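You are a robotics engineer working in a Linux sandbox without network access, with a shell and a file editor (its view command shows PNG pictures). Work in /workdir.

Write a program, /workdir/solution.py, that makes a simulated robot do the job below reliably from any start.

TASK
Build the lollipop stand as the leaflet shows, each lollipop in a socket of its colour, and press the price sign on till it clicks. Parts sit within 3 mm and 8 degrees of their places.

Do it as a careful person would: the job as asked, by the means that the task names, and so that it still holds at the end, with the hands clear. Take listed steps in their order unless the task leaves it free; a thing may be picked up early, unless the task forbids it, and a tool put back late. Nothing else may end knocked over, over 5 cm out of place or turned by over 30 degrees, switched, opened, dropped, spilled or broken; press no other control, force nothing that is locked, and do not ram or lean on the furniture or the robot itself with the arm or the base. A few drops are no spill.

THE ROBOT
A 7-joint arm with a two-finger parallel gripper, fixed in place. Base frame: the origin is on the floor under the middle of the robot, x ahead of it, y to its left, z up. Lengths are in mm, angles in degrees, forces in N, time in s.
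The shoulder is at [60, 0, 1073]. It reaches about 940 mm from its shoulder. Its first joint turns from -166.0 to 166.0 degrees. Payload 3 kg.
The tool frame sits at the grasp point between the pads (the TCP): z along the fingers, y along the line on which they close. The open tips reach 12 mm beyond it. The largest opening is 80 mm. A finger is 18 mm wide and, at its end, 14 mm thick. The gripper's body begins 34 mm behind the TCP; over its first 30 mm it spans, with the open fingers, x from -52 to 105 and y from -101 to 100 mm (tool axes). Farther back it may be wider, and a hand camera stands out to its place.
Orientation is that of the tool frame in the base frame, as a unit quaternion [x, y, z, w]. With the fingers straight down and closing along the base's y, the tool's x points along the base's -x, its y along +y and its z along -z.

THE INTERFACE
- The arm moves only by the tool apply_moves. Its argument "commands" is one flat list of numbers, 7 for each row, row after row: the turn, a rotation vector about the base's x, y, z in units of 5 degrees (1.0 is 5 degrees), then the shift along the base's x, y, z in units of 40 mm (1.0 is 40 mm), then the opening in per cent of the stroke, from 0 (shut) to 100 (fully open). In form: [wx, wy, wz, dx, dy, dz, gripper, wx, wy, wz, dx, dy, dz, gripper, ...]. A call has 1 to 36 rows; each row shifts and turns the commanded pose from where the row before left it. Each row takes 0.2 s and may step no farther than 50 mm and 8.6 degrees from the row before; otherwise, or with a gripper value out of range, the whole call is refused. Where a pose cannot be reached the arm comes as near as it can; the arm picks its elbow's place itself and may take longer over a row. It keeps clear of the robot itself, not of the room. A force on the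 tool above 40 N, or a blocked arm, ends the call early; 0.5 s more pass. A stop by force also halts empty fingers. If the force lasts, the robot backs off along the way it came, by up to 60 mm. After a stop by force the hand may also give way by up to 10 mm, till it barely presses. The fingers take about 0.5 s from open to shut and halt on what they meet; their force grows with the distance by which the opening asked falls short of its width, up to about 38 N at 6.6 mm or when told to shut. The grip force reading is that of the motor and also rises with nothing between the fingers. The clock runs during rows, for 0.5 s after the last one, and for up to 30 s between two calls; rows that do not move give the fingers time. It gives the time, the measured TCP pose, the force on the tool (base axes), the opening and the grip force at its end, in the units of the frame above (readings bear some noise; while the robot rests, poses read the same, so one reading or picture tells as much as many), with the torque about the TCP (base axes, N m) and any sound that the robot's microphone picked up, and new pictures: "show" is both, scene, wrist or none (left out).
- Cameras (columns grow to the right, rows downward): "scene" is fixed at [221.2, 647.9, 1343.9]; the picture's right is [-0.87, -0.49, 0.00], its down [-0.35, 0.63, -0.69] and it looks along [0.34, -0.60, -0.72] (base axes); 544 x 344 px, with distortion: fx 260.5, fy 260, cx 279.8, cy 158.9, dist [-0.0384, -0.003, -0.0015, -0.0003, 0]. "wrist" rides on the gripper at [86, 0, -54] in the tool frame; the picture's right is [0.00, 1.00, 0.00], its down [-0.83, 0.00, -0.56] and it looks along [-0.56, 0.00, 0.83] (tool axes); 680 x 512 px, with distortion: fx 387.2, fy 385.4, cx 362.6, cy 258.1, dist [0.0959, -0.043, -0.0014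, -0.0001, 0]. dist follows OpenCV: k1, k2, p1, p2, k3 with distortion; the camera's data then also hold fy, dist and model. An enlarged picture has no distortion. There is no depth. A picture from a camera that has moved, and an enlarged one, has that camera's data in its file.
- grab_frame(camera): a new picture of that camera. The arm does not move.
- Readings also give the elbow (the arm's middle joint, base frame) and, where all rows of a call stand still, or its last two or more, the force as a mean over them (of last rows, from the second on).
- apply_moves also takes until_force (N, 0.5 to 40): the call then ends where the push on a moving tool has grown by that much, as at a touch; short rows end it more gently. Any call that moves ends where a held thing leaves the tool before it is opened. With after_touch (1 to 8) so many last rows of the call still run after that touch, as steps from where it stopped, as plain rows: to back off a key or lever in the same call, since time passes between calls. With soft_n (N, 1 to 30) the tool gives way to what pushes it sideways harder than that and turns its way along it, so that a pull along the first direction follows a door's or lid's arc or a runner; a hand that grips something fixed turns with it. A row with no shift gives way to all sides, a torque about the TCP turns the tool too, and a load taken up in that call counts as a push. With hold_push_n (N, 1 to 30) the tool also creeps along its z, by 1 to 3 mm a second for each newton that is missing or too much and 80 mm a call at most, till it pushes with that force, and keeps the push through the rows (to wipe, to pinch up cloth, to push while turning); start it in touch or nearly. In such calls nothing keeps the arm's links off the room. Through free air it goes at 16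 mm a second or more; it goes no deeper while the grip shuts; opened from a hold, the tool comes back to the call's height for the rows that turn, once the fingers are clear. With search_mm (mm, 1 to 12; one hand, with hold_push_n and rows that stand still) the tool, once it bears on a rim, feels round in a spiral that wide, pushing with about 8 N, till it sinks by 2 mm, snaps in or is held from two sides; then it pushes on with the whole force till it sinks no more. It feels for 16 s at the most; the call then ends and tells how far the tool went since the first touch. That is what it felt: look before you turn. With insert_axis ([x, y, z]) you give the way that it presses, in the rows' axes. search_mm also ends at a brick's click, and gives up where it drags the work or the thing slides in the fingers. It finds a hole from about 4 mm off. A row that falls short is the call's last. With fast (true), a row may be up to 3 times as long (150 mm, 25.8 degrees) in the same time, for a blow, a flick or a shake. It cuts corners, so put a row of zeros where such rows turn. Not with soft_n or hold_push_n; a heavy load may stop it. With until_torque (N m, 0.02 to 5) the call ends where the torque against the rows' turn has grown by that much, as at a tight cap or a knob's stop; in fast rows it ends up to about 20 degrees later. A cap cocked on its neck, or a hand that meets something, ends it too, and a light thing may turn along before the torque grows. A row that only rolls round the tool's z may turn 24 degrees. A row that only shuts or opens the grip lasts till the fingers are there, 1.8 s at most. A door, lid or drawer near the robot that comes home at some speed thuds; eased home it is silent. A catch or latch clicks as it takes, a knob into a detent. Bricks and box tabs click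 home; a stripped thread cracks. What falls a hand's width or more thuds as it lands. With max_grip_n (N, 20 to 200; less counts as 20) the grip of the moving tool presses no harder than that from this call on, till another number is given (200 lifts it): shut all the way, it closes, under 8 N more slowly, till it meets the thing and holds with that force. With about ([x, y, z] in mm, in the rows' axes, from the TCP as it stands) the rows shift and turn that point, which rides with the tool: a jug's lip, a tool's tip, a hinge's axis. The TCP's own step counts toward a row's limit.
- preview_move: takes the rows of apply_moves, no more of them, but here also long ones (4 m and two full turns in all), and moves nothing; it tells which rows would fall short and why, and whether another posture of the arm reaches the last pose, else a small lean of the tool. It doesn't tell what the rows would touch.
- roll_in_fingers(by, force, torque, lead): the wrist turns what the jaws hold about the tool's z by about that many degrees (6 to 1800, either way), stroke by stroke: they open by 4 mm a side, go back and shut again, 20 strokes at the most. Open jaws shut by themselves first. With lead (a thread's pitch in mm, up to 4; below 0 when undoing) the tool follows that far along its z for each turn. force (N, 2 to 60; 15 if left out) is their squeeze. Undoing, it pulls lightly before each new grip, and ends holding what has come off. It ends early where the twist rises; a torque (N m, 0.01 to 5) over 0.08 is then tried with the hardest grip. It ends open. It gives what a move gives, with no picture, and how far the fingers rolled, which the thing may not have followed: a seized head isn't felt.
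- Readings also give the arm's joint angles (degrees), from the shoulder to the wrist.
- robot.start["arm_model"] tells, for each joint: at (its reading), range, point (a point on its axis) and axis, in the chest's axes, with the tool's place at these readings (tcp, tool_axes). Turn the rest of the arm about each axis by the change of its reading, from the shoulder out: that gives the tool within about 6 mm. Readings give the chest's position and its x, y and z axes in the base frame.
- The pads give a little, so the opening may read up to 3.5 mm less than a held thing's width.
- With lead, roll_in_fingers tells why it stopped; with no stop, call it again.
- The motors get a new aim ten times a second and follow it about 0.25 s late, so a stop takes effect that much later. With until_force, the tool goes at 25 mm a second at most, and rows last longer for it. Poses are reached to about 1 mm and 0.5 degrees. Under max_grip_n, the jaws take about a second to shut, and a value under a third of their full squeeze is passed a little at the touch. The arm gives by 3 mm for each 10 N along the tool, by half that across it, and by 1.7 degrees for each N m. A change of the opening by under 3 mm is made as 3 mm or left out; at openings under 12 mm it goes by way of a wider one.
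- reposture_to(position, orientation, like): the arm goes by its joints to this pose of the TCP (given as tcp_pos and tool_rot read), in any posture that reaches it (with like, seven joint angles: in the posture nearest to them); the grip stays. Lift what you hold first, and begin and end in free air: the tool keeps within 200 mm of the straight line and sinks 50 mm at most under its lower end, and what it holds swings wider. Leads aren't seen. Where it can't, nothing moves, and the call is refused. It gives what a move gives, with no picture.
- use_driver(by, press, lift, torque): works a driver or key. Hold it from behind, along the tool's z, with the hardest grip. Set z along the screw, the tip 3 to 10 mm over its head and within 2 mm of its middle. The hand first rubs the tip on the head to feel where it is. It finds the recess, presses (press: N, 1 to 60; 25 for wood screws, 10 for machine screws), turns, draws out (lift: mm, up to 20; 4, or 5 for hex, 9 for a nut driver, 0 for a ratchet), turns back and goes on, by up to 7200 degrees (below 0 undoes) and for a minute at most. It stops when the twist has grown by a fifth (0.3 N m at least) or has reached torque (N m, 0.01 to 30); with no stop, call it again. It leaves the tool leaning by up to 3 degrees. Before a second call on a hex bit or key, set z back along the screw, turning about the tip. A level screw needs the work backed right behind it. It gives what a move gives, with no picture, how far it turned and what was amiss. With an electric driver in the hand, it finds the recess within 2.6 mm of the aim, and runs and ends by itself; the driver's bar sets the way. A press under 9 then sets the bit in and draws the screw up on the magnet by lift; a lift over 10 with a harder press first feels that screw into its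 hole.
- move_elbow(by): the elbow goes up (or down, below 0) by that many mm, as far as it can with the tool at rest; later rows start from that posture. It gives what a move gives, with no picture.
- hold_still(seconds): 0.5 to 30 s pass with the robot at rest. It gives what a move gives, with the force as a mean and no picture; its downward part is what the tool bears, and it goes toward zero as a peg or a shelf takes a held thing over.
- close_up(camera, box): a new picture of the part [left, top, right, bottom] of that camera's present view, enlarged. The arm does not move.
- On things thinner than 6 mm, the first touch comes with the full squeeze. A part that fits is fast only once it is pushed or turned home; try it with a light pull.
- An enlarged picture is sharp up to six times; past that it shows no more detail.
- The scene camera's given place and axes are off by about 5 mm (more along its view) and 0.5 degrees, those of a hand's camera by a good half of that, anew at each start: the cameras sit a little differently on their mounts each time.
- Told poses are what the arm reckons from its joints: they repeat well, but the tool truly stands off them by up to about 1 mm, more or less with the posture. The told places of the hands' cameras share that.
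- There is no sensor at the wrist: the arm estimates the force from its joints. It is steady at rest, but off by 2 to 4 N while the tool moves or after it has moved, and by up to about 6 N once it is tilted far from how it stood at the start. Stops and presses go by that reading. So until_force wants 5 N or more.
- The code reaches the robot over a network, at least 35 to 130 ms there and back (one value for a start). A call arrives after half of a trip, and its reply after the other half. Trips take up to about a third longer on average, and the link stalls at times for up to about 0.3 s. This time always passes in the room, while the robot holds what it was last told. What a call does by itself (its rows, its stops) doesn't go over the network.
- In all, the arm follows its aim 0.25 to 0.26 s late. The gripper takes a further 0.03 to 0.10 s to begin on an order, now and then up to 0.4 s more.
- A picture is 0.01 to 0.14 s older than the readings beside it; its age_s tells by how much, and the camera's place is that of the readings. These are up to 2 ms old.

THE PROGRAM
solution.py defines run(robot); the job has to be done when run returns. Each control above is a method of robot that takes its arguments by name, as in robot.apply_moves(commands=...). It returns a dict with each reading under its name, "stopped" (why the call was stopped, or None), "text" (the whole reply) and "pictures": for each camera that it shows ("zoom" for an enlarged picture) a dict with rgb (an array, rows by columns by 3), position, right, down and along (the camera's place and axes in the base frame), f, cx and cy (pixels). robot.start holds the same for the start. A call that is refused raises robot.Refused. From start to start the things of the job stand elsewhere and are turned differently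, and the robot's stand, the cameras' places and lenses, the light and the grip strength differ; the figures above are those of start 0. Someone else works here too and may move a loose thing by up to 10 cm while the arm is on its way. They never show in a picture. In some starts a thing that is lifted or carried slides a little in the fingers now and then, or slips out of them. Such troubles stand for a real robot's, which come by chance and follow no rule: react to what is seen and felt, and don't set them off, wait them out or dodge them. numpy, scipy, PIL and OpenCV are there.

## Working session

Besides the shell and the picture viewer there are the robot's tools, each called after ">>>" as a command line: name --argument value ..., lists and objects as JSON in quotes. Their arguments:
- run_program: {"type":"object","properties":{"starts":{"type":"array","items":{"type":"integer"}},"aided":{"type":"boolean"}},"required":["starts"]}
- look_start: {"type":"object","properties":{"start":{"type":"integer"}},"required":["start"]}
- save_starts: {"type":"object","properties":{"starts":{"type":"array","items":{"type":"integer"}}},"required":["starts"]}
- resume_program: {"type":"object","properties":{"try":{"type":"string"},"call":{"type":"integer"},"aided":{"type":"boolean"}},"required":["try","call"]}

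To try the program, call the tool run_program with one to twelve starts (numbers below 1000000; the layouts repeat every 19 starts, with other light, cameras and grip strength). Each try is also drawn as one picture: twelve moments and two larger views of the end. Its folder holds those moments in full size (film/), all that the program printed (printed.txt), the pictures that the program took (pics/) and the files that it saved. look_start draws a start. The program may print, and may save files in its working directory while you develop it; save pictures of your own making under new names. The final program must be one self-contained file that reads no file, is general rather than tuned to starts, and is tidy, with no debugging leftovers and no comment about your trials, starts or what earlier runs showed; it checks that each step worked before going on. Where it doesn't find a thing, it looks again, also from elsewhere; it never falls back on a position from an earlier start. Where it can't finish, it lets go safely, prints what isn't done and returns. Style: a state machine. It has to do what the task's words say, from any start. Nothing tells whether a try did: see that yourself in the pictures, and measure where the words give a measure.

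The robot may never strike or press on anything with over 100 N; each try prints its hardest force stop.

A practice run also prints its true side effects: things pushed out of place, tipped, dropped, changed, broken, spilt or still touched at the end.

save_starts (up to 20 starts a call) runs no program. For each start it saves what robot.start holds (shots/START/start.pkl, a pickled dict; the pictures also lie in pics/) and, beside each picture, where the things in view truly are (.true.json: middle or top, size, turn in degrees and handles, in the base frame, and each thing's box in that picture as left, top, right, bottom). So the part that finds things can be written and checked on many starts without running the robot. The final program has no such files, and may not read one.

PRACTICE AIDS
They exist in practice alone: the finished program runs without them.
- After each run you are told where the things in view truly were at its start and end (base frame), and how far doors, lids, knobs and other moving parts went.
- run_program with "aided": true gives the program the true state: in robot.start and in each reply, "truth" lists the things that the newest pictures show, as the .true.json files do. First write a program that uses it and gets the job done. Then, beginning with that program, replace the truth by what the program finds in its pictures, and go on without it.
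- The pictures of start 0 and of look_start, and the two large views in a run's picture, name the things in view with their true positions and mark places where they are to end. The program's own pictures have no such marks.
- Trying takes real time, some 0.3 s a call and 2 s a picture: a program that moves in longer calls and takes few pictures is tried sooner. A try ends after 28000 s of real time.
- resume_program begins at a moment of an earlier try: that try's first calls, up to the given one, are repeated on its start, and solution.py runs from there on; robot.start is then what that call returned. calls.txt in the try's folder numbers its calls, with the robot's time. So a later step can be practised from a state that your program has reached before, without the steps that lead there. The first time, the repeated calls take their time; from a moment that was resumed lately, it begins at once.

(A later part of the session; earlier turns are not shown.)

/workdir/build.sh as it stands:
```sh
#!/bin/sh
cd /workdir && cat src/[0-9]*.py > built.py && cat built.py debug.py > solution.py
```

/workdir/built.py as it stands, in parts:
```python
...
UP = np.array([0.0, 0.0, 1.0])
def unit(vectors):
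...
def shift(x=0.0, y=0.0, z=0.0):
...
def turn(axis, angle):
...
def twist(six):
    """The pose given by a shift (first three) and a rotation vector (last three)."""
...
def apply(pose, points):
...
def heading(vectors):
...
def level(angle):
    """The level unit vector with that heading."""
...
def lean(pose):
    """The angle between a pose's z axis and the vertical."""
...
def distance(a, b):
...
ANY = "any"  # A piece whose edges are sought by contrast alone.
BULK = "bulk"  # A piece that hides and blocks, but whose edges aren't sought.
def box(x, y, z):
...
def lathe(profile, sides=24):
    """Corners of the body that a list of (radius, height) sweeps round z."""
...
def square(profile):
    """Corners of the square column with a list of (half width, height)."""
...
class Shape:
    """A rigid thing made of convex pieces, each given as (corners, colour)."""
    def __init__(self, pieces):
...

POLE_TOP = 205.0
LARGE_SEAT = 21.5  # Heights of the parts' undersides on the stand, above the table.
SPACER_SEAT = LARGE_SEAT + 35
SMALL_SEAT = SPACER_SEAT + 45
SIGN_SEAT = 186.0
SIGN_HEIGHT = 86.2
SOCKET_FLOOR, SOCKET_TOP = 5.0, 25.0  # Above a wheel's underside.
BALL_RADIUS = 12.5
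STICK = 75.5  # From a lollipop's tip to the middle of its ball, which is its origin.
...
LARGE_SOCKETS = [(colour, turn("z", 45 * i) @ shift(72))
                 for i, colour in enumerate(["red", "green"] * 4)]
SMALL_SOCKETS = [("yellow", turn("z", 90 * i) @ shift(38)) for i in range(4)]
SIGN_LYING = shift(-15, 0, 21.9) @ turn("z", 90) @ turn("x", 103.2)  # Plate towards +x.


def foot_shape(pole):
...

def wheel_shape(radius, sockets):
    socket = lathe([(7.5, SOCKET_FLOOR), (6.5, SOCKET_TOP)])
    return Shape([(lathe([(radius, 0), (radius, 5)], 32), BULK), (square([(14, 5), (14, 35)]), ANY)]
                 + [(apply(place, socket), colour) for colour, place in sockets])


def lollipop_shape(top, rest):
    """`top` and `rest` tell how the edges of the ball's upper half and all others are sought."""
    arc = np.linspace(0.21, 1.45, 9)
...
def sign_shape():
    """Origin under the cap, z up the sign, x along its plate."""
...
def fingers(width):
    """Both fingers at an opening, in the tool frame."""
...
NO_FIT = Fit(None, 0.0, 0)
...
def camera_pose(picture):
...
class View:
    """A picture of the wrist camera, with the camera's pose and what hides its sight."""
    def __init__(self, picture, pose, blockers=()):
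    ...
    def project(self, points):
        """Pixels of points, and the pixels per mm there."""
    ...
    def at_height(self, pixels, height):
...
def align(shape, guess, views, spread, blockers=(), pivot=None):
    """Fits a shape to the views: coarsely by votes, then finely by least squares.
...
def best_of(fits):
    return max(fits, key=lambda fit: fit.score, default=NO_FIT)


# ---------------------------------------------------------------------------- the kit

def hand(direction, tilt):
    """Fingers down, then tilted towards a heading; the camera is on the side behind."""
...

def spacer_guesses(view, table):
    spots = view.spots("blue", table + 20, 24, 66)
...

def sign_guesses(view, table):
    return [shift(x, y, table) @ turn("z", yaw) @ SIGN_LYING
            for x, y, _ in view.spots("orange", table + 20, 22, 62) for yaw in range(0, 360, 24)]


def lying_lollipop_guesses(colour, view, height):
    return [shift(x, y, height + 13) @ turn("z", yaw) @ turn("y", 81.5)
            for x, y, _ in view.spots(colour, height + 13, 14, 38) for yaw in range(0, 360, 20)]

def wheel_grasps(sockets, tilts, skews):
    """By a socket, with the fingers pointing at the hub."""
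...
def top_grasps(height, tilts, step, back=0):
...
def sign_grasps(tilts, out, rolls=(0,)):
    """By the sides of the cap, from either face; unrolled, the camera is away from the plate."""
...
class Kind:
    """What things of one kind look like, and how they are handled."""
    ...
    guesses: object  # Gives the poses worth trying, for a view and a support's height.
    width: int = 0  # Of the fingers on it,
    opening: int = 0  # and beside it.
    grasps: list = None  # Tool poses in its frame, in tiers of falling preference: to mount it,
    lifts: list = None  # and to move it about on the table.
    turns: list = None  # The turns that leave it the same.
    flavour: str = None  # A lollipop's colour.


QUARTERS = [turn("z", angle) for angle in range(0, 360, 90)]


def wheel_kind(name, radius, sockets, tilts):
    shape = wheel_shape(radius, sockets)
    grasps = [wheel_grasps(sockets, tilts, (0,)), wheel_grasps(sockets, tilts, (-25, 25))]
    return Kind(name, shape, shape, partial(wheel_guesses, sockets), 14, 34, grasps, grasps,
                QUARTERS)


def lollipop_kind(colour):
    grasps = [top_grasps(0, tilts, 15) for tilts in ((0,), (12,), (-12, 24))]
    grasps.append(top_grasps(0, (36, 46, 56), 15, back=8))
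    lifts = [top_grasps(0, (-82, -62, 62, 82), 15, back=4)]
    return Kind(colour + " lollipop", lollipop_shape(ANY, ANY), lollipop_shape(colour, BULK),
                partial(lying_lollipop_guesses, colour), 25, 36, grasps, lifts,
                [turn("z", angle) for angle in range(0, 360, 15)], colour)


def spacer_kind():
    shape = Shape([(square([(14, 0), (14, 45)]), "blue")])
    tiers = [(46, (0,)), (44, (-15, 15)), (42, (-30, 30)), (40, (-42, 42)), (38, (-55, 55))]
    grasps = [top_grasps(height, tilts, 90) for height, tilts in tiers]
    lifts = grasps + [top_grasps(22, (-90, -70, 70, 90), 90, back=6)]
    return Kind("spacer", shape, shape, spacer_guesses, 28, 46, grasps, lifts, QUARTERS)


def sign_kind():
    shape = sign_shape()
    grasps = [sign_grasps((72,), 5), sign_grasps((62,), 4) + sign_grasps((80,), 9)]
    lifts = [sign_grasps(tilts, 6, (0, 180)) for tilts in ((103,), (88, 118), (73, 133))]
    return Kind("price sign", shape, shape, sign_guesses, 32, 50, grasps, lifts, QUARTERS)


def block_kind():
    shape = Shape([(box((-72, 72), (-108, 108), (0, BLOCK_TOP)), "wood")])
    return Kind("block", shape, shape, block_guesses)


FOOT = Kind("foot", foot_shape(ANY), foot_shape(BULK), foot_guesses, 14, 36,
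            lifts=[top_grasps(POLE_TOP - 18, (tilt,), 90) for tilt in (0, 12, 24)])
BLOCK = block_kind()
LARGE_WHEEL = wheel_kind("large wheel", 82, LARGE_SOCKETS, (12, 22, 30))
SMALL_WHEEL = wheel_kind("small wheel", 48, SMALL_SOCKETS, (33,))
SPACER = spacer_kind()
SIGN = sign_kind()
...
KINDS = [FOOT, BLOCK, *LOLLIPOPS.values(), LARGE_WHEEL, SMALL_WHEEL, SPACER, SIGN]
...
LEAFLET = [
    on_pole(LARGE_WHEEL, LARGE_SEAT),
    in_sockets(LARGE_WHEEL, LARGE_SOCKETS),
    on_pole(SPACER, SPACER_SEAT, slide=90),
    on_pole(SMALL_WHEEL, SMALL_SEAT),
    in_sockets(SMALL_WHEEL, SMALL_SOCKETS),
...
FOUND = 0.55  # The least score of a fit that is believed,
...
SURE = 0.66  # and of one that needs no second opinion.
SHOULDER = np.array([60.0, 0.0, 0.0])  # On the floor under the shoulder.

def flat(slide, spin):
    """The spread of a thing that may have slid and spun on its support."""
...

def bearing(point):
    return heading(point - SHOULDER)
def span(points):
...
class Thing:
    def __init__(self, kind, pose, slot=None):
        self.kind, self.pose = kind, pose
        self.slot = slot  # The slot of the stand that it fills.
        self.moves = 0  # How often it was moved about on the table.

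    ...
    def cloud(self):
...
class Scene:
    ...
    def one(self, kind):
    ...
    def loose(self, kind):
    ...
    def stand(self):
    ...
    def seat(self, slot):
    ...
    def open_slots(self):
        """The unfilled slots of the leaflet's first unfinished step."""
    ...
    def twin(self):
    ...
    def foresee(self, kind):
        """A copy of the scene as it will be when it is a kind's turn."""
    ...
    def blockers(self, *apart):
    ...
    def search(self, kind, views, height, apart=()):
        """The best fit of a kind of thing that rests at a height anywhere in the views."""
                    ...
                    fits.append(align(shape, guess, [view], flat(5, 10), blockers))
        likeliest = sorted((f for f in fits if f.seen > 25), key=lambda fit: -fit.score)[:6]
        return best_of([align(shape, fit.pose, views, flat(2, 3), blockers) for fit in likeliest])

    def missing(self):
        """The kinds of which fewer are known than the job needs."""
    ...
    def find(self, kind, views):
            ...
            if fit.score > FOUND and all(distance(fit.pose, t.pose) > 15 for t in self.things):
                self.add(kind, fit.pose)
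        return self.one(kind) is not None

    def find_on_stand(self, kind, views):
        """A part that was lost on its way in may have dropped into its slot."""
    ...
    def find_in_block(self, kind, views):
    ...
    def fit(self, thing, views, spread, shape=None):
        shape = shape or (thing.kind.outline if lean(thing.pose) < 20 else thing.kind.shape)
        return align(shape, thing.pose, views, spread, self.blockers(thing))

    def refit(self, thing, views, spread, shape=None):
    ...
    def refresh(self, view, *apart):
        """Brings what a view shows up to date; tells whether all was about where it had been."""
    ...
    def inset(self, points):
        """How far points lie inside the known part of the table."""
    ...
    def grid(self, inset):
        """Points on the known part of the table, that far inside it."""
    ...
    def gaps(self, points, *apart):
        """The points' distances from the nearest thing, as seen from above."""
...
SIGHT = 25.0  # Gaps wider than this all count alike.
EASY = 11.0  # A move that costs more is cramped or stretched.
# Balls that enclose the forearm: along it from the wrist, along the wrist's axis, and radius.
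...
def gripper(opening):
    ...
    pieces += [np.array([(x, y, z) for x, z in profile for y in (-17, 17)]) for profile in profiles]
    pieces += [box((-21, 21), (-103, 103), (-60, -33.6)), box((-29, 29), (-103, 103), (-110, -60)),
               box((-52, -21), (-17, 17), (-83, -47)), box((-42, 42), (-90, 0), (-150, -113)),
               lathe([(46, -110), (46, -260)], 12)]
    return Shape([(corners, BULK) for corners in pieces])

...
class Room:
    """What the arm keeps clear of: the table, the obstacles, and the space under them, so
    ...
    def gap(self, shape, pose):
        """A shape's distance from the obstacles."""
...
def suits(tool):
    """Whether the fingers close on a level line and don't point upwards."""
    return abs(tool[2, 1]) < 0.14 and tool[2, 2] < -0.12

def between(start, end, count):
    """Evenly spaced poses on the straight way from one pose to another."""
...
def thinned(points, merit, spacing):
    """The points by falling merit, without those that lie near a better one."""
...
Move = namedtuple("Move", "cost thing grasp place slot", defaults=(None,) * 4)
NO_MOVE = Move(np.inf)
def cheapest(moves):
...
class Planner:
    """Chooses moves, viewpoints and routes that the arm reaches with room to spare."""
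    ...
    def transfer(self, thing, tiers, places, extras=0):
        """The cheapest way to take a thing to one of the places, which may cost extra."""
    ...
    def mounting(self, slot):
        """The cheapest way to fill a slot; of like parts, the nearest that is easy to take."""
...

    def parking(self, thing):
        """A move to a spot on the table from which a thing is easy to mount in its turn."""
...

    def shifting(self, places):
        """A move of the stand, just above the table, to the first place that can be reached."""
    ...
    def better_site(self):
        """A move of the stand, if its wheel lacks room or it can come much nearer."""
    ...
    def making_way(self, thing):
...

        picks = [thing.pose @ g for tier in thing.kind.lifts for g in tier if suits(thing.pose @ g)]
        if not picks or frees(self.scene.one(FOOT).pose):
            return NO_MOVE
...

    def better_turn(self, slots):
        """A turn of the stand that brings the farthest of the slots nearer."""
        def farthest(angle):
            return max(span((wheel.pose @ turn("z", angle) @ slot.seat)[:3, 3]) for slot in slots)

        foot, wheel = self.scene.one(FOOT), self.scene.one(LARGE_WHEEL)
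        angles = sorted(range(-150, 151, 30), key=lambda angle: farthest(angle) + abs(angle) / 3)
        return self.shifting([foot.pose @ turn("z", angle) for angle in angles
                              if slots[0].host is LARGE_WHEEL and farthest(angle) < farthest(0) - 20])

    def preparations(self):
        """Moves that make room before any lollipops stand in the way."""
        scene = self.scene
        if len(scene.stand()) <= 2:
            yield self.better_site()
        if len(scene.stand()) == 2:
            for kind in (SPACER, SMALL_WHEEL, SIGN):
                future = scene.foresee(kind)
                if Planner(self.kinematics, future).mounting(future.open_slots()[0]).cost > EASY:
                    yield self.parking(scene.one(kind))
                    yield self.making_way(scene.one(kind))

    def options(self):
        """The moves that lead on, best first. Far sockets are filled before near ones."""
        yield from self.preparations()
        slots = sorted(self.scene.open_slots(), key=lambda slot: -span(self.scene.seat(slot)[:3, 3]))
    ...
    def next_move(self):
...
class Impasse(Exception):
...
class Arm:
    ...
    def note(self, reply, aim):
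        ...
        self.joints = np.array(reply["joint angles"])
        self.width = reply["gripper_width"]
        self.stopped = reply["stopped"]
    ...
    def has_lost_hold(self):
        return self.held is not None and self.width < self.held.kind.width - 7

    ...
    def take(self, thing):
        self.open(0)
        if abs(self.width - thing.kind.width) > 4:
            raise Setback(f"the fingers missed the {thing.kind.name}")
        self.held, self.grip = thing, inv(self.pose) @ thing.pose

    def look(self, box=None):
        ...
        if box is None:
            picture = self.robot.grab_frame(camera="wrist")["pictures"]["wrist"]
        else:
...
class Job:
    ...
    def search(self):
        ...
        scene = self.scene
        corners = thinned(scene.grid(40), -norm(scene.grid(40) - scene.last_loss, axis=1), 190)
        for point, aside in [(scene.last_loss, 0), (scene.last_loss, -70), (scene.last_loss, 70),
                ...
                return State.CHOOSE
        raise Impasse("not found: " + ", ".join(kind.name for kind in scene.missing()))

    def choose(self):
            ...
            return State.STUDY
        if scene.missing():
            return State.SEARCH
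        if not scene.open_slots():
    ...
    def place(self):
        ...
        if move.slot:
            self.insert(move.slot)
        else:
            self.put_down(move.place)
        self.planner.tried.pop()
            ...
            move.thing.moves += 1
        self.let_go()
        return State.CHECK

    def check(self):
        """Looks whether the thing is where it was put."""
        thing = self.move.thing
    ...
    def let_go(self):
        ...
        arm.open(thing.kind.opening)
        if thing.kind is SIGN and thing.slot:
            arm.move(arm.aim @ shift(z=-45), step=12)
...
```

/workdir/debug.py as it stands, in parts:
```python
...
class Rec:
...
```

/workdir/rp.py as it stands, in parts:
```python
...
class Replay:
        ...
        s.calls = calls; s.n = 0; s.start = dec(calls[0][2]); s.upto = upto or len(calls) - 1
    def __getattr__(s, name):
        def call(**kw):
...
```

View /workdir/tmp/v.png

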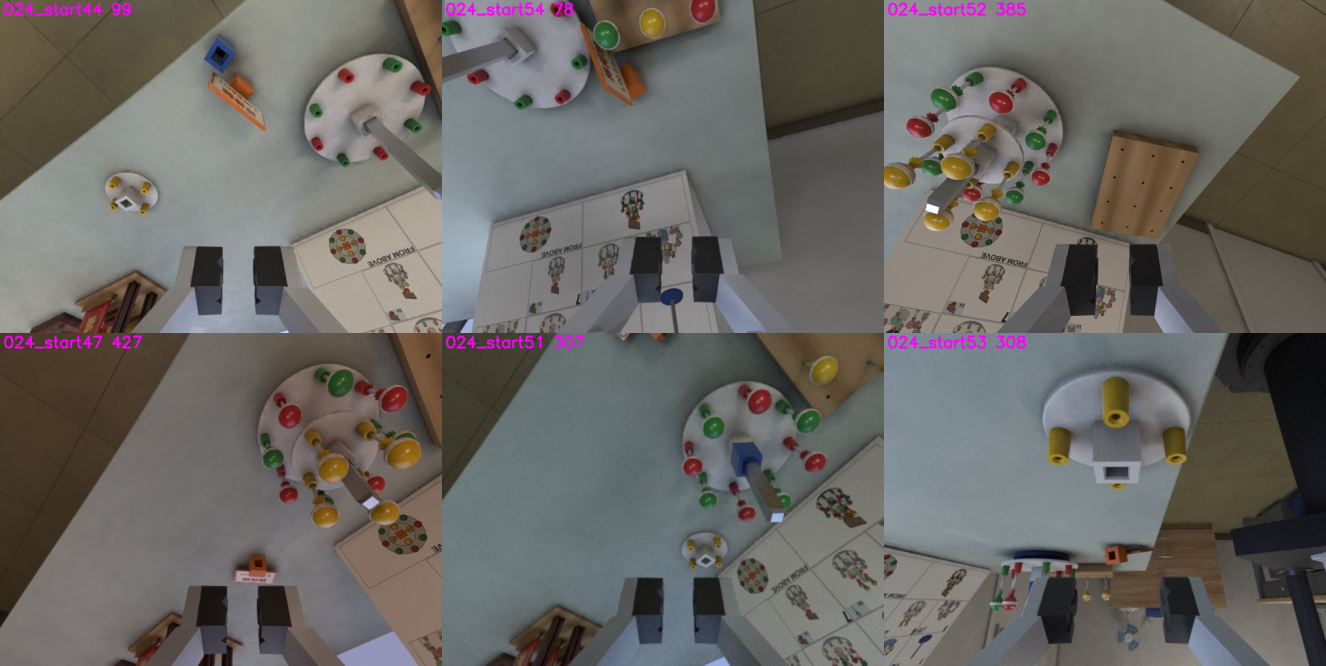

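```bash
cd /workdir && cat > tmp/e1.py <<'EOF'
import sys; sys.path.insert(0,'/workdir')
from ed import *
# ---- kinds
between(40,'def sign_guesses','def lying_lollipop_guesses','''def sign_guesses(view, table):
    spots = view.spots("orange", table + 20, 22, 62)
    standing = [turn("z", yaw) for yaw in range(0, 180, 20)]
    lying = [turn("z", yaw) @ SIGN_LYING for yaw in range(0, 360, 24)]
    return [shift(x, y, table) @ rest for x, y, _ in spots for rest in standing + lying]


''')
sub(40,'def spacer_guesses','''def overturned_wheel_guesses(radius, view, table):
    """Poses where the view, redrawn from straight above, shows a light disc with a dark hole."""
    def plan(half):
        return np.mgrid[-half:half + 1:2, -half:half + 1:2, :1].T[0]

    top = table + HUB_TOP
    points = view.at_height(view.size * (0.5, 0.4), top) + plan(400)
    pixels = view.project(points.reshape(-1, 3))[0].reshape(*points.shape[:2], 2)
    above = cv2.remap(view.rgb.min(2), np.float32(pixels), None, cv2.INTER_LINEAR)
    radii = norm(plan(radius + 8), axis=2)
    disc = np.float32(radii < radius) - 2 * np.float32(radii < 8)
    column, row = cv2.minMaxLoc(cv2.matchTemplate(above, disc, cv2.TM_CCOEFF_NORMED))[3]
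    middle = points[row + len(disc) // 2, column + len(disc) // 2]
    return [shift(*middle) @ turn("z", yaw) @ turn("x", 180) for yaw in range(0, 90, 15)]


def spacer_guesses''')
sub(40,'''    width: int = 0  # Of the fingers on it,
    opening: int = 0  # and beside it.
''','''    widths: tuple = None  # The least and the greatest opening of fingers that hold it.
    opening: int = 0  # That of fingers on their way to it.
''')
sub(40,'''    flavour: str = None  # A lollipop's colour.
''','''    flavour: str = None  # A lollipop's colour.
    righted: object = None  # For an overturned wheel: its kind once it is turned over,
    hangs: list = None  # and for each grasp the one that it becomes as the wheel is lifted.
''')
between(40,'def wheel_kind','def lollipop_kind','''def wheel_kind(name, radius, sockets, tilts):
    shape = wheel_shape(radius, sockets)
    grasps = [wheel_grasps(sockets, tilts, (0,)), wheel_grasps(sockets, tilts, (-25, 25))]
    lifts = grasps + [wheel_grasps(sockets, (-10, -35, -52), (155, 180, 205))]
    return Kind(name, shape, shape, partial(wheel_guesses, sockets), (9, 18), 34, grasps, lifts,
                QUARTERS)


def overturned_kind(wheel, radius, sockets):
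    """A wheel that stands on its hub. It is taken by the rim between two sockets, from aslant
    above, and comes to hang in line with the fingers."""
    def by_the_rim(inward, height, tilt):
        return [turn("z", (i + 0.5) * 360 / len(sockets)) @ shift(radius - inward, 0, height)
                @ hand(180, tilt) @ turn("z", roll)
                for i in range(len(sockets)) for roll in (-90, 90)]

    (disc, _), *others = wheel.shape.pieces
    shape = Shape([(disc, ANY), (square([(7.5, -0.3), (7.5, 0.5)]), ANY), *others])
    return Kind("overturned " + wheel.name, shape, shape, partial(overturned_wheel_guesses, radius),
                (2, 45), 56, [by_the_rim(14, -1, 150)], righted=wheel, hangs=by_the_rim(0, 2.5, 90))


''')
sub(40,'colour), 25, 36, grasps','colour), (18, 29), 36, grasps')
sub(40,'spacer_guesses, 28, 46','spacer_guesses, (23, 32), 46')
between(40,'def sign_kind','def block_kind','''def sign_kind():
    shape = sign_shape()
    grasps = [sign_grasps((72,), 5), sign_grasps((62,), 4) + sign_grasps((80,), 9),
              top_grasps(SIGN_HEIGHT - 5, (0, 15), 180)]
    tiers = [(103,), (88, 118), (73, 133), (58, 145, 155)]
    lifts = [sign_grasps(tilts, 6, (0, 180)) for tilts in tiers] + grasps[2:]
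    return Kind("price sign", shape, shape, sign_guesses, (2, 36), 50, grasps, lifts, QUARTERS)


''')
sub(40,'foot_guesses, 14, 36','foot_guesses, (9, 18), 36')
sub(40,'SPACER = spacer_kind()','''OVERTURNED = {LARGE_WHEEL: overturned_kind(LARGE_WHEEL, 82, LARGE_SOCKETS),
              SMALL_WHEEL: overturned_kind(SMALL_WHEEL, 48, SMALL_SOCKETS)}
SPACER = spacer_kind()''')
sub(20,'SPACER_SEAT = LARGE_SEAT + 35\n','SPACER_SEAT = LARGE_SEAT + HUB_TOP\n')
sub(20,"SOCKET_FLOOR, SOCKET_TOP = 5.0, 25.0  # Above a wheel's underside.\n",'')
sub(20,"POLE_TOP = 205.0\n","SOCKET_FLOOR, SOCKET_TOP, HUB_TOP = 5.0, 25.0, 35.0  # Above a wheel's underside.\nPOLE_TOP = 205.0\n")
between(20,'def wheel_shape','def lollipop_shape','''def wheel_shape(radius, sockets):
    disc, hub = lathe([(radius, 0), (radius, 5)], 32), square([(14, 5), (14, HUB_TOP)])
    socket = lathe([(7.5, SOCKET_FLOOR), (6.5, SOCKET_TOP)])
    return Shape([(disc, BULK), (hub, ANY)]
                 + [(apply(place, socket), colour) for colour, place in sockets])


''')
EOF
python tmp/e1.py && ./build.sh && cat >> rp.py <<'EOF'
def fresh():
    import importlib.util
    spec = importlib.util.spec_from_file_location('new', '/workdir/built.py'); m = importlib.util.module_from_spec(spec); sys.modules['new'] = m; spec.loader.exec_module(m); return m
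def state(run, n):
    """plain data of a job's state at a call (cached)"""
    f = '/workdir/tmp/state_%s_%d.pk' % (run, n)
    if not os.path.exists(f):
        import io, contextlib
        def hook(m, R):
            if hasattr(m, '_getattr'): m.Rec.__getattr__ = m._getattr
        with contextlib.redirect_stdout(io.StringIO()): m, J, calls = job_at(run, n, hook)
        slots = [s for st in m.LEAFLET for s in st]
        d = dict(things=[(t.kind.name, t.pose, slots.index(t.slot) if t.slot else None, t.moves) for t in J.scene.things], mount=J.arm.mount, scene={k: v for k, v in J.scene.__dict__.items() if k != 'things'})
        pickle.dump(d, open(f, 'wb'))
    return pickle.load(open(f, 'rb'))
def transplant(m, run, n):
    d = state(run, n); calls = load(run); J = m.Job(Replay(calls)); J.arm.mount = d['mount']; J.scene.__dict__.update(d['scene'])
    slots = [s for st in m.LEAFLET for s in st]; kinds = {k.name: k for k in m.KINDS + list(m.OVERTURNED.values())}
    for name, pose, slot, moves in d['things']:
        J.scene.things.append(m.Thing(kinds[name], pose, None if slot is None else slots[slot])); J.scene.things[-1].moves = moves
    def view(k):
        p = pic(calls, k); w = next(c[2]['gripper_width'] for c in calls[k::-1] if 'gripper_width' in c[2]); T = m.camera_pose(p) @ m.inv(m.NOMINAL_MOUNT)
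        return m.View(p, T @ J.arm.mount, [(m.fingers(round(w)), T)])
    return J, view, [i for i in range(n, len(calls)) if calls[i][0] == 'grab_frame']
EOF
cat > tmp/t1.py <<'EOF'
import sys,time; sys.path.insert(0,'/workdir')
from rp import *
m=fresh(); np.set_printoptions(precision=1,suppress=True)
L,S=m.OVERTURNED[m.LARGE_WHEEL],m.OVERTURNED[m.SMALL_WHEEL]
for run,n,kind in [('023_start46',52,L),('023_start52',37,L),('023_start53',52,L),('022_start50',37,L),('023_start45',70,L),('022_start48',261,S),('024_start44',98,m.SIGN),('024_start54',77,m.SIGN),('024_start52',384,m.SIGN)]:
    J,view,ks=transplant(m,run,n); out=[]; t=time.time()
    for k in ks[:5]:
        f=J.scene.search(kind,[view(k)],J.scene.table)
        out.append('%.2f n%d %s l%.0f y%.0f'%(f.score,f.seen,f.pose[:2,3],m.lean(f.pose),m.heading(f.pose[:,0])%90) if f.seen else '-')
    print(run,kind.name,'%.1fs'%(time.time()-t),' | '.join(out))
EOF
python tmp/t1.py
```

```text
023_start46 overturned large wheel 2.4s 0.57 n162 [794.1 363.5] l180 y4 | 0.53 n235 [791.7 363.6] l180 y3 | 0.59 n236 [792.5 364.3] l180 y2 | 0.54 n197 [791.1 363.3] l180 y3 | 0.59 n222 [792.4 365.4] l180 y26
023_start52 overturned large wheel 2.3s 0.77 n271 [490.  338.6] l180 y57 | 0.76 n176 [488.8 339.2] l180 y57 | 0.20 n262 [228.4 354.3] l180 y1 | 0.74 n227 [489.1 339.1] l180 y56 | 0.23 n223 [226.  352.8] l180 y72
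023_start53 overturned large wheel 2.4s 0.75 n233 [708.5 469. ] l180 y80 | 0.74 n178 [707.2 469.9] l180 y81 | 0.26 n262 [350.9 441.1] l180 y56 | 0.74 n185 [707.1 469.6] l180 y81 | 0.78 n252 [708.9 469.2] l180 y77
022_start50 overturned large wheel 2.3s 0.20 n205 [147.1 667.1] l180 y43 | 0.21 n211 [426.2 453.8] l180 y18 | 0.54 n264 [376.7 675. ] l180 y65 | 0.16 n220 [557.9 912.2] l180 y47 | 0.24 n206 [181.4 734. ] l180 y14
023_start45 overturned large wheel 2.3s 0.26 n196 [257.1 738.3] l180 y38 | 0.25 n251 [292.4 488.4] l180 y69 | 0.29 n243 [316.7 479.8] l180 y75 | 0.27 n271 [274.7 752.3] l180 y17 | 0.64 n243 [416.1 633.7] l180 y12
022_start48 overturned small wheel 1.6s 0.31 n135 [583.6 399.7] l180 y42 | 0.15 n132 [813.9 438.4] l180 y45 | 0.23 n66 [719.4 558.5] l180 y1 | 0.18 n131 [1037.2  434.8] l180 y68 | 0.24 n179 [509.9 234.8] l180 y22
024_start44 price sign 6.7s 0.84 n142 [473.2 497.4] l0 y10 | 0.82 n155 [472.8 497.9] l0 y10 | 0.78 n170 [474.1 497.6] l0 y10 | 0.86 n150 [473.1 497.9] l0 y10 | 0.83 n182 [473.8 497.3] l0 y10
024_start54 price sign 7.5s 0.46 n182 [374.2 549.9] l0 y79 | 0.41 n173 [366.  579.5] l0 y33 | 0.44 n202 [367.9 555.2] l0 y24 | 0.41 n189 [365.4 579.8] l0 y38 | 0.55 n229 [368.3 571.7] l1 y11
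024_start52 price sign 1.1s - | - | - | 0.53 n59 [960.5 349. ] l0 y85 | -
```

```bash
cd /workdir && cat > tmp/t2.py <<'EOF'
import sys,time; sys.path.insert(0,'/workdir')
from rp import *
m=fresh(); np.set_printoptions(precision=1,suppress=True); globals().update({k:v for k,v in m.__dict__.items() if not k.startswith('__')})
L,S=m.OVERTURNED[m.LARGE_WHEEL],m.OVERTURNED[m.SMALL_WHEEL]
TILTS=[np.eye(4)]+[twist(np.r_[0,0,0,t*level(a)]) for t,st in ((14,60),(32,30)) for a in range(0,360,st)]
def askew(self,kind,views):
    guesses=[]
    for rise in (10,40,100):
        fit=self.search(kind,views,self.table+rise)
        if fit.seen:
            pivot=shift(*apply(fit.pose,kind.shape.middle))
            guesses+=[(pivot@t@inv(pivot)@fit.pose,pivot) for t in TILTS]
    fits=[align(kind.shape,g,views,(4,4,7,6,6,6),self.blockers(),p) for g,p in guesses]
    fits=sorted((f for f in fits if f.seen>25),key=lambda f:-f.score)[:6]
    return best_of(align(kind.shape,f.pose,views,(2,2,3,3,3,3),self.blockers()) for f in fits)
ims=[]
for run,n,kind in [('023_start46',52,L),('023_start46',52,LARGE_WHEEL),('022_start50',37,L),('022_start50',37,LARGE_WHEEL),('023_start45',70,L),('023_start45',70,LARGE_WHEEL),('022_start48',261,S),('022_start48',261,SMALL_WHEEL),('024_start44',98,m.SIGN),('024_start54',77,m.SIGN),('024_start52',384,m.SIGN)]:
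    J,view,ks=transplant(m,run,n); out=[]; t=time.time()
    for pair in (ks[:2],ks[3:5]):
        vs=[view(k) for k in pair]
        g=J.scene.search(kind,vs,J.scene.table)
        f=askew(J.scene,kind,vs)
        out.append('flat %.2f; %.2f n%d %s l%.0f y%.0f'%(g.score,f.score,f.seen,apply(f.pose,kind.shape.middle),m.lean(f.pose),m.heading(f.pose[:,0])%90) if f.seen else '-')
        if run=='024_start54':
            for v in vs:
                x,y=np.int32(np.clip(v.project(apply(f.pose,kind.shape.middle))[0][0],80,(600,432))); ims.append(overlay(m,v,[(kind.shape,f.pose)],(x-80,y-80,x+80,y+80),2))
    print(run,kind.name,'%.1fs'%(time.time()-t),' | '.join(out))
sheet(ims,'/workdir/tmp/v.png',4)
EOF
python tmp/t2.py
```

```text
023_start46 overturned large wheel 16.8s flat 0.53; 0.79 n413 [791.7 361.6 759.4] l174 y1 | flat 0.53; 0.76 n441 [791.5 361.6 759.5] l175 y80
023_start46 large wheel 2.1s - | flat 0.00; 0.20 n184 [469.8 384.5 804.5] l37 y6
022_start50 overturned large wheel 16.2s flat 0.19; 0.24 n467 [265.2 529.5 852. ] l170 y28 | flat 0.20; 0.29 n639 [355.9 619.  850.9] l139 y48
022_start50 large wheel 13.5s flat 0.54; 0.79 n529 [375.6 678.  769.6] l8 y8 | flat 0.36; 0.82 n812 [375.1 678.2 769.3] l8 y8
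023_start45 overturned large wheel 15.0s flat 0.25; 0.35 n319 [280.1 486.9 746. ] l157 y42 | flat 0.44; 0.74 n481 [411.1 642.6 741. ] l171 y87
023_start45 large wheel 11.7s flat 0.53; 0.79 n528 [415.6 644.1 770.2] l8 y7 | flat 0.45; 0.79 n535 [415.3 643.7 770.7] l9 y7
022_start48 overturned small wheel 8.9s flat 0.31; 0.40 n128 [579.6 389.4 754. ] l158 y15 | flat 0.24; 0.39 n147 [650.5 507.7 870.8] l162 y10
022_start48 small wheel 1.9s flat 0.00; 0.32 n131 [ 798.7 -123.7  770.2] l28 y16 | flat 0.00; 0.38 n144 [ 756.7 -124.6  798.7] l31 y19
024_start44 price sign 21.2s flat 0.83; 0.83 n296 [473.2 497.6 782.3] l0 y10 | flat 0.84; 0.84 n330 [473.5 497.8 782.1] l0 y10
024_start54 price sign 27.0s flat 0.38; 0.49 n333 [369.6 546.1 771.5] l31 y0 | flat 0.43; 0.80 n370 [369.7 561.2 778.3] l47 y11
024_start52 price sign 5.3s - | flat 0.53; 0.56 n91 [856.7 307.4 819.7] l28 y77
```

View /workdir/tmp/v.png

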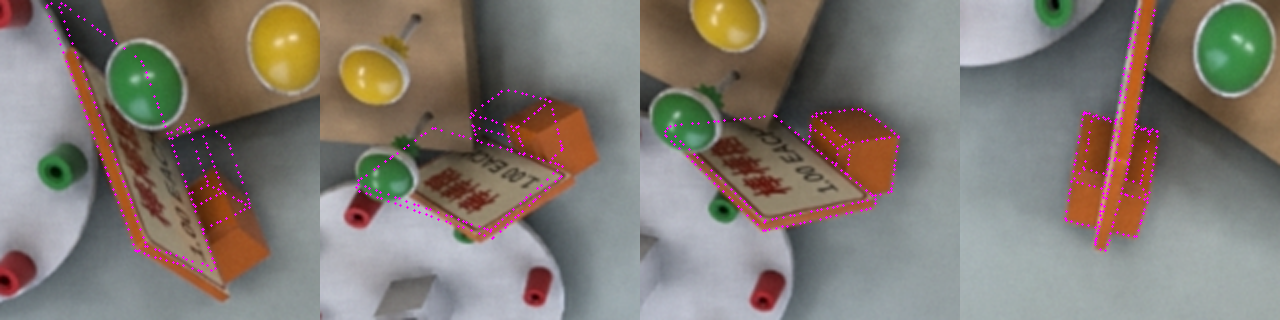

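```bash
cd /workdir && cat > tmp/e2.py <<'EOF'
import sys; sys.path.insert(0,'/workdir')
from ed import *
sub(20,'# Plate towards +x.\n','# Plate towards +x.\nSIGN_ON_EDGE = shift(-11, 0, 11.8) @ turn("y", 47.6)\n')
sub(40,'''    lying = [turn("z", yaw) @ SIGN_LYING for yaw in range(0, 360, 24)]
''','''    lying = [turn("z", yaw) @ rest for yaw in range(0, 360, 24) for rest in (SIGN_LYING, SIGN_ON_EDGE)]
''')
sub(40,'''    righted: object = None  # For an overturned wheel: its kind once it is turned over,
    hangs: list = None  # and for each grasp the one that it becomes as the wheel is lifted.
''','''    righted: object = None  # An overturned wheel's kind once it is turned over.
    hang: object = np.array  # Gives the grasp that a grasp becomes as the thing is lifted.
''')
between(40,'    def by_the_rim','def lollipop_kind','''    def by_the_rim(angle, roll, inward, height, tilt):
        return turn("z", angle) @ shift(radius - inward, 0, height) @ hand(180, tilt) @ turn("z", roll)

    def hang(grasp):
        return by_the_rim(heading(grasp[:, 3]), 90 * np.sign(grasp[2, 1]), 0, 2.5, 90)

    (disc, _), *others = wheel.shape.pieces
    shape = Shape([(disc, ANY), (square([(7.5, -0.3), (7.5, 0.5)]), ANY), *others])
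    grasps = [by_the_rim((i + 0.5) * 360 / len(sockets), roll, 14, -1, 150)
              for i in range(len(sockets)) for roll in (-90, 90)]
    return Kind("overturned " + wheel.name, shape, shape, partial(overturned_wheel_guesses, radius),
                (2, 45), 56, lifts=[grasps], righted=wheel, hang=hang)


''')
between(40,'def sign_kind','def block_kind','''def sign_kind():
    shape = sign_shape()
    by_the_top = top_grasps(SIGN_HEIGHT - 5, (0, 15), 180)
    by_a_corner = [turn("z", face) @ shift(-37, 0, SIGN_HEIGHT - 8) @ hand(0, 35) @ turn("z", roll)
                   for face in (0, 180) for roll in (0, 180)]
    grasps = [sign_grasps((72,), 5), sign_grasps((62,), 4) + sign_grasps((80,), 9),
              by_the_top + by_a_corner]
    tiers = [(103,), (88, 118), (73, 133), (58, 145, 155)]
    lifts = [sign_grasps(tilts, 6, (0, 180)) for tilts in tiers] + grasps[2:]
    return Kind("price sign", shape, shape, sign_guesses, (2, 36), 50, grasps, lifts, QUARTERS)


''')
# ---- scene
sub(45,'''def bearing(point):''','''def free(slide, spin):
    """The spread of a thing that lies anyhow."""
    return (slide, slide, slide, spin, spin, spin)


def bearing(point):''')
sub(45,'''SHOULDER = np''','''TILTS = [twist(np.r_[0, 0, 0, tilt * level(angle)])
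         for tilt, step in ((0, 360), (14, 60), (32, 30)) for angle in range(0, 360, step)]
SHOULDER = np''')
sub(45,'''    def __init__(self, kind, pose, slot=None):
        self.kind, self.pose = kind, pose
        self.slot = slot  # The slot of the stand that it fills.
''','''    def __init__(self, kind, pose, slot=None, askew=False):
        self.kind, self.pose = kind, pose
        self.slot = slot  # The slot of the stand that it fills.
        self.askew = askew  # Whether it has fallen on other things.
''')
between(45,'    def missing(self):','    def find_on_stand','''    def search_askew(self, kind, views):
        """The best fit of a kind of thing that lies on others or leans on them."""
        blockers, fits = self.blockers(), []
        for rise in (10, 40, 100):
            rough = self.search(kind, views, self.table + rise)
            for tilt in TILTS if rough.seen else []:
                pivot = shift(*apply(rough.pose, kind.shape.middle))
                guess = pivot @ tilt @ inv(pivot) @ rough.pose
                fits.append(align(kind.shape, guess, views, free(5, 6), blockers, pivot))
        fits = [align(kind.shape, fit.pose, views, free(2, 3), blockers) for fit in likeliest(fits)]
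        return best_of(fit for fit in likeliest(fits)
                       if apply(fit.pose, kind.shape.cloud)[:, 2].min() > self.table - 5)

    def missing(self):
        """The kinds of which fewer are known than the job needs."""
        needed = [FOOT, BLOCK] + [slot.kind for step in LEAFLET for slot in step]
        count = Counter(needed) - Counter(t.kind.righted or t.kind for t in self.things)
        return [kind for kind in KINDS if count[kind]]

    def needs_search(self):
        """A fallen part may cover what is missing, so it is taken away first if it is due."""
        due = [slot.kind for slot in self.open_slots()]
        covers = [t for t in self.things if t.kind.righted or t.askew and t.kind in due]
        return self.missing() and not covers

    def lose(self, thing):
        self.things.remove(thing)
        self.last_loss = np.append(thing.middle[:2], self.table)

    def add(self, thing):
        if all(distance(thing.pose, other.pose) > 15 for other in self.things):
            self.things.append(thing)
            self.clutter = self.clutter[cKDTree(thing.cloud).query(self.clutter)[0] > 15]

    def find(self, kind, views):
        """Adds what the views show of a kind, as it was laid out; tells whether one is known."""
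        if kind.flavour:
            self.find_in_block(kind, views)
        elif kind in self.missing() and (fit := self.search(kind, views, self.table)).score > FOUND:
            self.add(Thing(kind, fit.pose))
        return self.one(kind) is not None

    def find_lost(self, kind, views):
        """Adds what the views show of a missing kind, wherever and however it has come to rest."""
        self.find_on_stand(kind, views)
        if kind.flavour:
            self.find_in_block(kind, views)
        looks = [kind, OVERTURNED[kind]] if kind in OVERTURNED else [kind]
        best, found = FOUND, None
        for askew, look in itertools.product((False, True), looks):
            if kind not in self.missing() or askew and (best > SURE or kind in (FOOT, BLOCK)):
                break
            fit = self.search_askew(look, views) if askew else self.search(look, views, self.table)
            merit = fit.score - askew * (SURE - FOUND)
            if merit > best:
                best, found = merit, Thing(look, fit.pose, askew=askew)
        if found:
            self.add(found)

''')
sub(45,'''                        self.add(kind, fit.pose)

    def free_hole''','''                        self.add(Thing(kind, fit.pose))

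    def free_hole''')
sub(45,'''        likeliest = sorted((f for f in fits if f.seen > 25), key=lambda fit: -fit.score)[:6]
        return best_of([align(shape, fit.pose, views, flat(2, 3), blockers) for fit in likeliest])
''','''        return best_of(align(shape, fit.pose, views, flat(2, 3), blockers) for fit in likeliest(fits))
''')
sub(30,'''default=NO_FIT)
''','''default=NO_FIT)


def likeliest(fits):
    return sorted((fit for fit in fits if fit.seen > 25), key=lambda fit: -fit.score)[:6]
''')
sub(45,'''        return align(shape, thing.pose, views, spread, self.blockers(thing))
''','''        spread = free(spread[0], spread[5]) if thing.askew else spread
        return align(shape, thing.pose, views, spread, self.blockers(thing))
''')
# ---- plan
sub(50,'''close on a level line and don't point upwards."""
    return abs(tool[2, 1]) < 0.14''','''close on a fairly level line and don't point upwards."""
    return abs(tool[2, 1]) < 0.24''')
between(50,'    def parking(self','    def shifting','''    def berths(self, thing, kind, resting):
        """Places on the table from which a thing is easy to mount in its turn, and the costs of
        taking it there. `resting` is how it is to lie, about the origin."""
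        scene, trial = self.scene, self.scene.twin()
        del trial.things[scene.things.index(thing)]
        room, later = Room(trial), Room(trial.foresee(kind))
        spots = scene.grid(0.7 * kind.shape.radius)
        merit = (2 * np.minimum(trial.gaps(spots) - kind.shape.radius, 25)
                 + np.minimum(later.tree.query(spots + 60 * UP)[0], 130)
                 - np.abs(span(spots) - 580) / 4)
        places = [shift(*spot) @ turn("z", yaw) @ resting
                  for spot in thinned(spots, merit, 30)[:16] for yaw in range(0, 360, 30)]
        places = [place for place in places if scene.inset(apply(place, kind.shape.cloud)).min() > -5
                  and min(room.gap(kind.shape, place), later.gap(kind.shape, place)) > 10]
        tiers = ([grasp for grasp in tier if suits(resting @ grasp)] for tier in kind.grasps)
        for grasps in filter(None, tiers) if places and thing.moves < 3 else []:
            tools = [place @ grasp for place in places for grasp in grasps]
            picks = self.costs(tools, later, kind.opening).reshape(len(places), -1).min(1)
            good = [i for i in np.argsort(picks)[:40] if picks[i] < 6]
            if good:
                return [places[i] for i in good], picks[good]
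        return [], []

    def parking(self, thing):
        """A move that lays a thing where it is easy to take."""
        resting = shift(*-thing.middle[:2], -thing.cloud[:, 2].min()) @ thing.pose
        places, extras = self.berths(thing, thing.kind, resting)
        return self.transfer(thing, thing.kind.lifts, places, extras) if places else NO_MOVE

    def righting(self, wheel):
        """A move that stands an overturned wheel on its rim, right side up and as low as the
        hand's body allows, so that it sinks flat when it is let go."""
        kind, room, best = wheel.kind, Room(self.scene, wheel), NO_MOVE
        places, extras = self.berths(wheel, kind.righted, np.eye(4))
        for grasp in kind.lifts[0] if places else []:
            pick = self.costs([wheel.pose @ grasp], room, kind.opening)[0]
            if pick < best.cost:
                hang = kind.hang(grasp)
                rim = hang[:3, 3] * (1, 1, 0)
                slope = 4 + np.degrees(np.arctan2(HAND_HALF_WIDTH, 2 * norm(rim) + HAND_SETBACK))
                tipped = twist(np.r_[-rim, slope * unit(np.cross(rim, UP))]) @ shift(*rim)
                costs = pick + extras + self.costs(places @ tipped @ hang, room, kind.opening)
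                move = Move(costs.min(), wheel, grasp, places[costs.argmin()] @ tipped)
                best = cheapest([best, move])
        return best

''')
sub(50,'''EASY = 11.0''','''HAND_HALF_WIDTH, HAND_SETBACK = 103.0, 33.6  # Of the hand's body, from the TCP.
EASY = 11.0''')
between(50,'    pieces += [box((-21, 21)','    return Shape([(corners, BULK)','''    across = (-HAND_HALF_WIDTH, HAND_HALF_WIDTH)
    pieces += [box((-21, 21), across, (-60, -HAND_SETBACK)), box((-29, 29), across, (-110, -60)),
               box((-52, -21), (-17, 17), (-83, -47)), box((-42, 42), (-90, 0), (-150, -113)),
               lathe([(46, -110), (46, -260)], 12)]
''')
between(50,'    def preparations','    def options','''    def preparations(self):
        """Moves that put things right, or make room before any lollipops stand in the way."""
        scene = self.scene
        for kind in OVERTURNED.values():
            yield from map(self.righting, scene.loose(kind))
        if len(scene.stand()) <= 2:
            yield self.better_site()
        if len(scene.stand()) == 2:
            for thing in scene.loose(SPACER) + scene.loose(SMALL_WHEEL) + scene.loose(SIGN):
                future = scene.foresee(thing.kind)
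                if Planner(self.kinematics, future).mounting(future.open_slots()[0]).cost > EASY:
                    yield self.parking(thing)
                    yield self.making_way(thing)

''')
# ---- arm, job
sub(55,'self.width < self.held.kind.width - 7','self.width < self.held.kind.widths[0]')
sub(55,'''        if abs(self.width - thing.kind.width) > 4:
''','''        if not thing.kind.widths[0] < self.width < thing.kind.widths[1]:
''')
sub(55,'thing, inv(self.pose) @ thing.pose','thing, inv(thing.kind.hang(inv(thing.pose) @ self.pose))')
between(60,'        corners = thinned(','        raise Impasse("not found','''        start = scene.one(FOOT).pose[:3, 3] if scene.last_loss is None else scene.last_loss
        corners = thinned(scene.grid(40), -norm(scene.grid(40) - start, axis=1), 190)
        stations = [(start, (-45, 45)), (start, (-90, 0, 90))] + [(c, (-45, 45)) for c in corners]
        for point, asides in stations:
            poses = [self.planner.viewpoint(point, aside) for aside in asides]
            views = [self.look_from(pose) for pose in poses if pose is not None]
            for kind in scene.missing():
                scene.find_lost(kind, views)
            for view in views:
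                scene.refresh(view)
            if not scene.needs_search():
                return State.CHOOSE
''')
sub(60,'''        if scene.missing():
            return State.SEARCH''','''        if scene.needs_search():
            return State.SEARCH''')
sub(60,'''            self.insert(move.slot)
''','''            self.insert(move.slot)
            move.thing.askew = False
''')
sub(60,'''        self.let_go()
        return State.CHECK
''','''        self.let_go()
        if move.thing.kind.righted:
            self.scene.lose(move.thing)
        return State.CHECK
''')
sub(60,'if thing.kind is SIGN and thing.slot:','if thing.kind.righted or thing.kind is SIGN and thing.slot:')
EOF
python tmp/e2.py && ./build.sh && grep -n "last_loss" built.py && cat > tmp/t3.py <<'EOF'
import sys,time; sys.path.insert(0,'/workdir')
from rp import *
m=fresh(); np.set_printoptions(precision=1,suppress=True)
for run,n in [('023_start46',52),('023_start52',37),('023_start53',52),('022_start50',37),('023_start45',70),('023_start51',84),('024_start44',98),('024_start54',77),('024_start47',426),('024_start51',306),('020_start42',247)]:
    J,view,ks=transplant(m,run,n); t=time.time(); s=J.scene; k=len(s.things)
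    for pair in (ks[:2],ks[2:5]):
        for kind in s.missing(): s.find_lost(kind,[view(k) for k in pair])
    t1=time.time()-t; mv=J.planner.next_move()
    print(run,[(t.kind.name,t.middle,round(m.lean(t.pose)),t.askew) for t in s.things[k:]],'%.0fs %.0fs'%(t1,time.time()-t-t1), mv and (mv.thing.kind.name,round(mv.cost,1),bool(mv.slot),mv.place[:3,3]))
EOF
python tmp/t3.py
```

```text
768:        self.last_loss = None  # Where the thing that was lost last had been.
867:        self.last_loss = np.append(thing.middle[:2], self.table)
1652:        start = scene.one(FOOT).pose[:3, 3] if scene.last_loss is None else scene.last_loss
023_start46 [('overturned large wheel', array([791.7, 361.6, 759.4]), 174, True)] 7s 1s ('foot', np.float64(0.2), False, array([612. , 312. , 741.1]))
023_start52 [('overturned large wheel', array([490.2, 338.6, 758. ]), 180, False)] 1s 1s ('overturned large wheel', np.float64(5.5), False, array([530.4, 391.4, 782.7]))
023_start53 [('overturned large wheel', array([709.1, 469.1, 757.1]), 180, False)] 1s 1s ('overturned large wheel', np.float64(7.4), False, array([712.6, 479.2, 782.8]))
022_start50 [('large wheel', array([375.6, 678. , 769.5]), 8, True)] 7s 0s ('large wheel', np.float64(1.4), True, array([282.7, 650.5, 760.9]))
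023_start45 [('large wheel', array([415.6, 644.1, 770.2]), 8, True)] 7s 0s ('large wheel', np.float64(2.4), True, array([323.8, 624.4, 759.2]))Traceback (most recent call last):
  File "/workdir/tmp/t3.py", line 8, in <module>
    t1=time.time()-t; mv=J.planner.next_move()
                         ~~~~~~~~~~~~~~~~~~~^^
  File "/workdir/built.py", line 1402, in next_move
    return next((move for move in self.options() if move.cost < np.inf), None)
  File "/workdir/built.py", line 1402, in <genexpr>
    return next((move for move in self.options() if move.cost < np.inf), None)
                                  ~~~~~~~~~~~~^^
  File "/workdir/built.py", line 1398, in options
    yield self.better_turn(slots)
          ~~~~~~~~~~~~~~~~^^^^^^^
  File "/workdir/built.py", line 1366, in better_turn
    angles = sorted(range(-150, 151, 30), key=lambda angle: farthest(angle) + abs(angle) / 3)
  File "/workdir/built.py", line 1366, in <lambda>
    angles = sorted(range(-150, 151, 30), key=lambda angle: farthest(angle) + abs(angle) / 3)
                                                            ~~~~~~~~^^^^^^^
  File "/workdir/built.py", line 1363, in farthest
    return max(span((wheel.pose @ turn("z", angle) @ slot.seat)[:3, 3]) for slot in slots)
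  File "/workdir/built.py", line 1363, in <genexpr>
    return max(span((wheel.pose @ turn("z", angle) @ slot.seat)[:3, 3]) for slot in slots)
                     ^^^^^^^^^^
AttributeError: 'NoneType' object has no attribute 'pose'
```

```bash
cd /workdir && cat > tmp/e3.py <<'EOF'
import sys; sys.path.insert(0,'/workdir')
from ed import *
between(50,'    def better_turn','    def preparations','''    def better_turn(self, slots):
        """A turn of the stand that brings the farthest of the slots nearer."""
        def farthest(angle):
            return span(apply(pose @ turn("z", angle) @ inv(pose), seats)).max()

        pose = self.scene.one(FOOT).pose
        seats = [self.scene.seat(slot)[:3, 3] for slot in slots]
        angles = sorted(range(-150, 151, 30), key=lambda angle: farthest(angle) + abs(angle) / 3)
        return self.shifting([pose @ turn("z", a) for a in angles if farthest(a) < farthest(0) - 20])

''')
sub(50,'''        for kind in OVERTURNED.values():
            yield from map(self.righting, scene.loose(kind))
''','''        for thing in scene.things:
            if thing.kind.righted:
                yield self.righting(thing)
                yield self.making_way(thing)
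''')
sub(50,'''        picks = [thing.pose @ g for tier in thing.kind.lifts for g in tier if suits(thing.pose @ g)]
''','''        picks = [thing.pose @ grasp for tier in thing.kind.lifts for grasp in tier]
        picks = [pick for pick in picks if suits(pick) or thing.kind.righted]
''')
EOF
python tmp/e3.py && ./build.sh && sed -i "s/('023_start52',37),('023_start53',52),('022_start50',37),('023_start45',70),//" tmp/t3.py && python tmp/t3.py
```

```text
023_start46 [('overturned large wheel', array([791.7, 361.6, 759.4]), 174, True)] 8s 1s ('foot', np.float64(0.2), False, array([624. , 384. , 741.1]))
023_start51 [] 23s 0s None
024_start44 [('price sign', array([473.1, 497.6, 782.7]), 0, False)] 3s 0s ('foot', np.float64(0.1), False, array([372. , 600. , 740.5]))
024_start54 [('price sign', array([370. , 560.9, 777.7]), 47, False)] 4s 0s ('foot', np.float64(0.2), False, array([504. , 492. , 736.9]))
024_start47 [('price sign', array([943.1,  70.6, 752.2]), 103, False)] 2s 0s None
024_start51 [('small wheel', array([802.1, 624.4, 758.1]), 0, False)] 1s 1s None
020_start42 [] 0s 1s ('red lollipop', np.float64(10.1), False, array([321. , 521.9, 753.3]))
```

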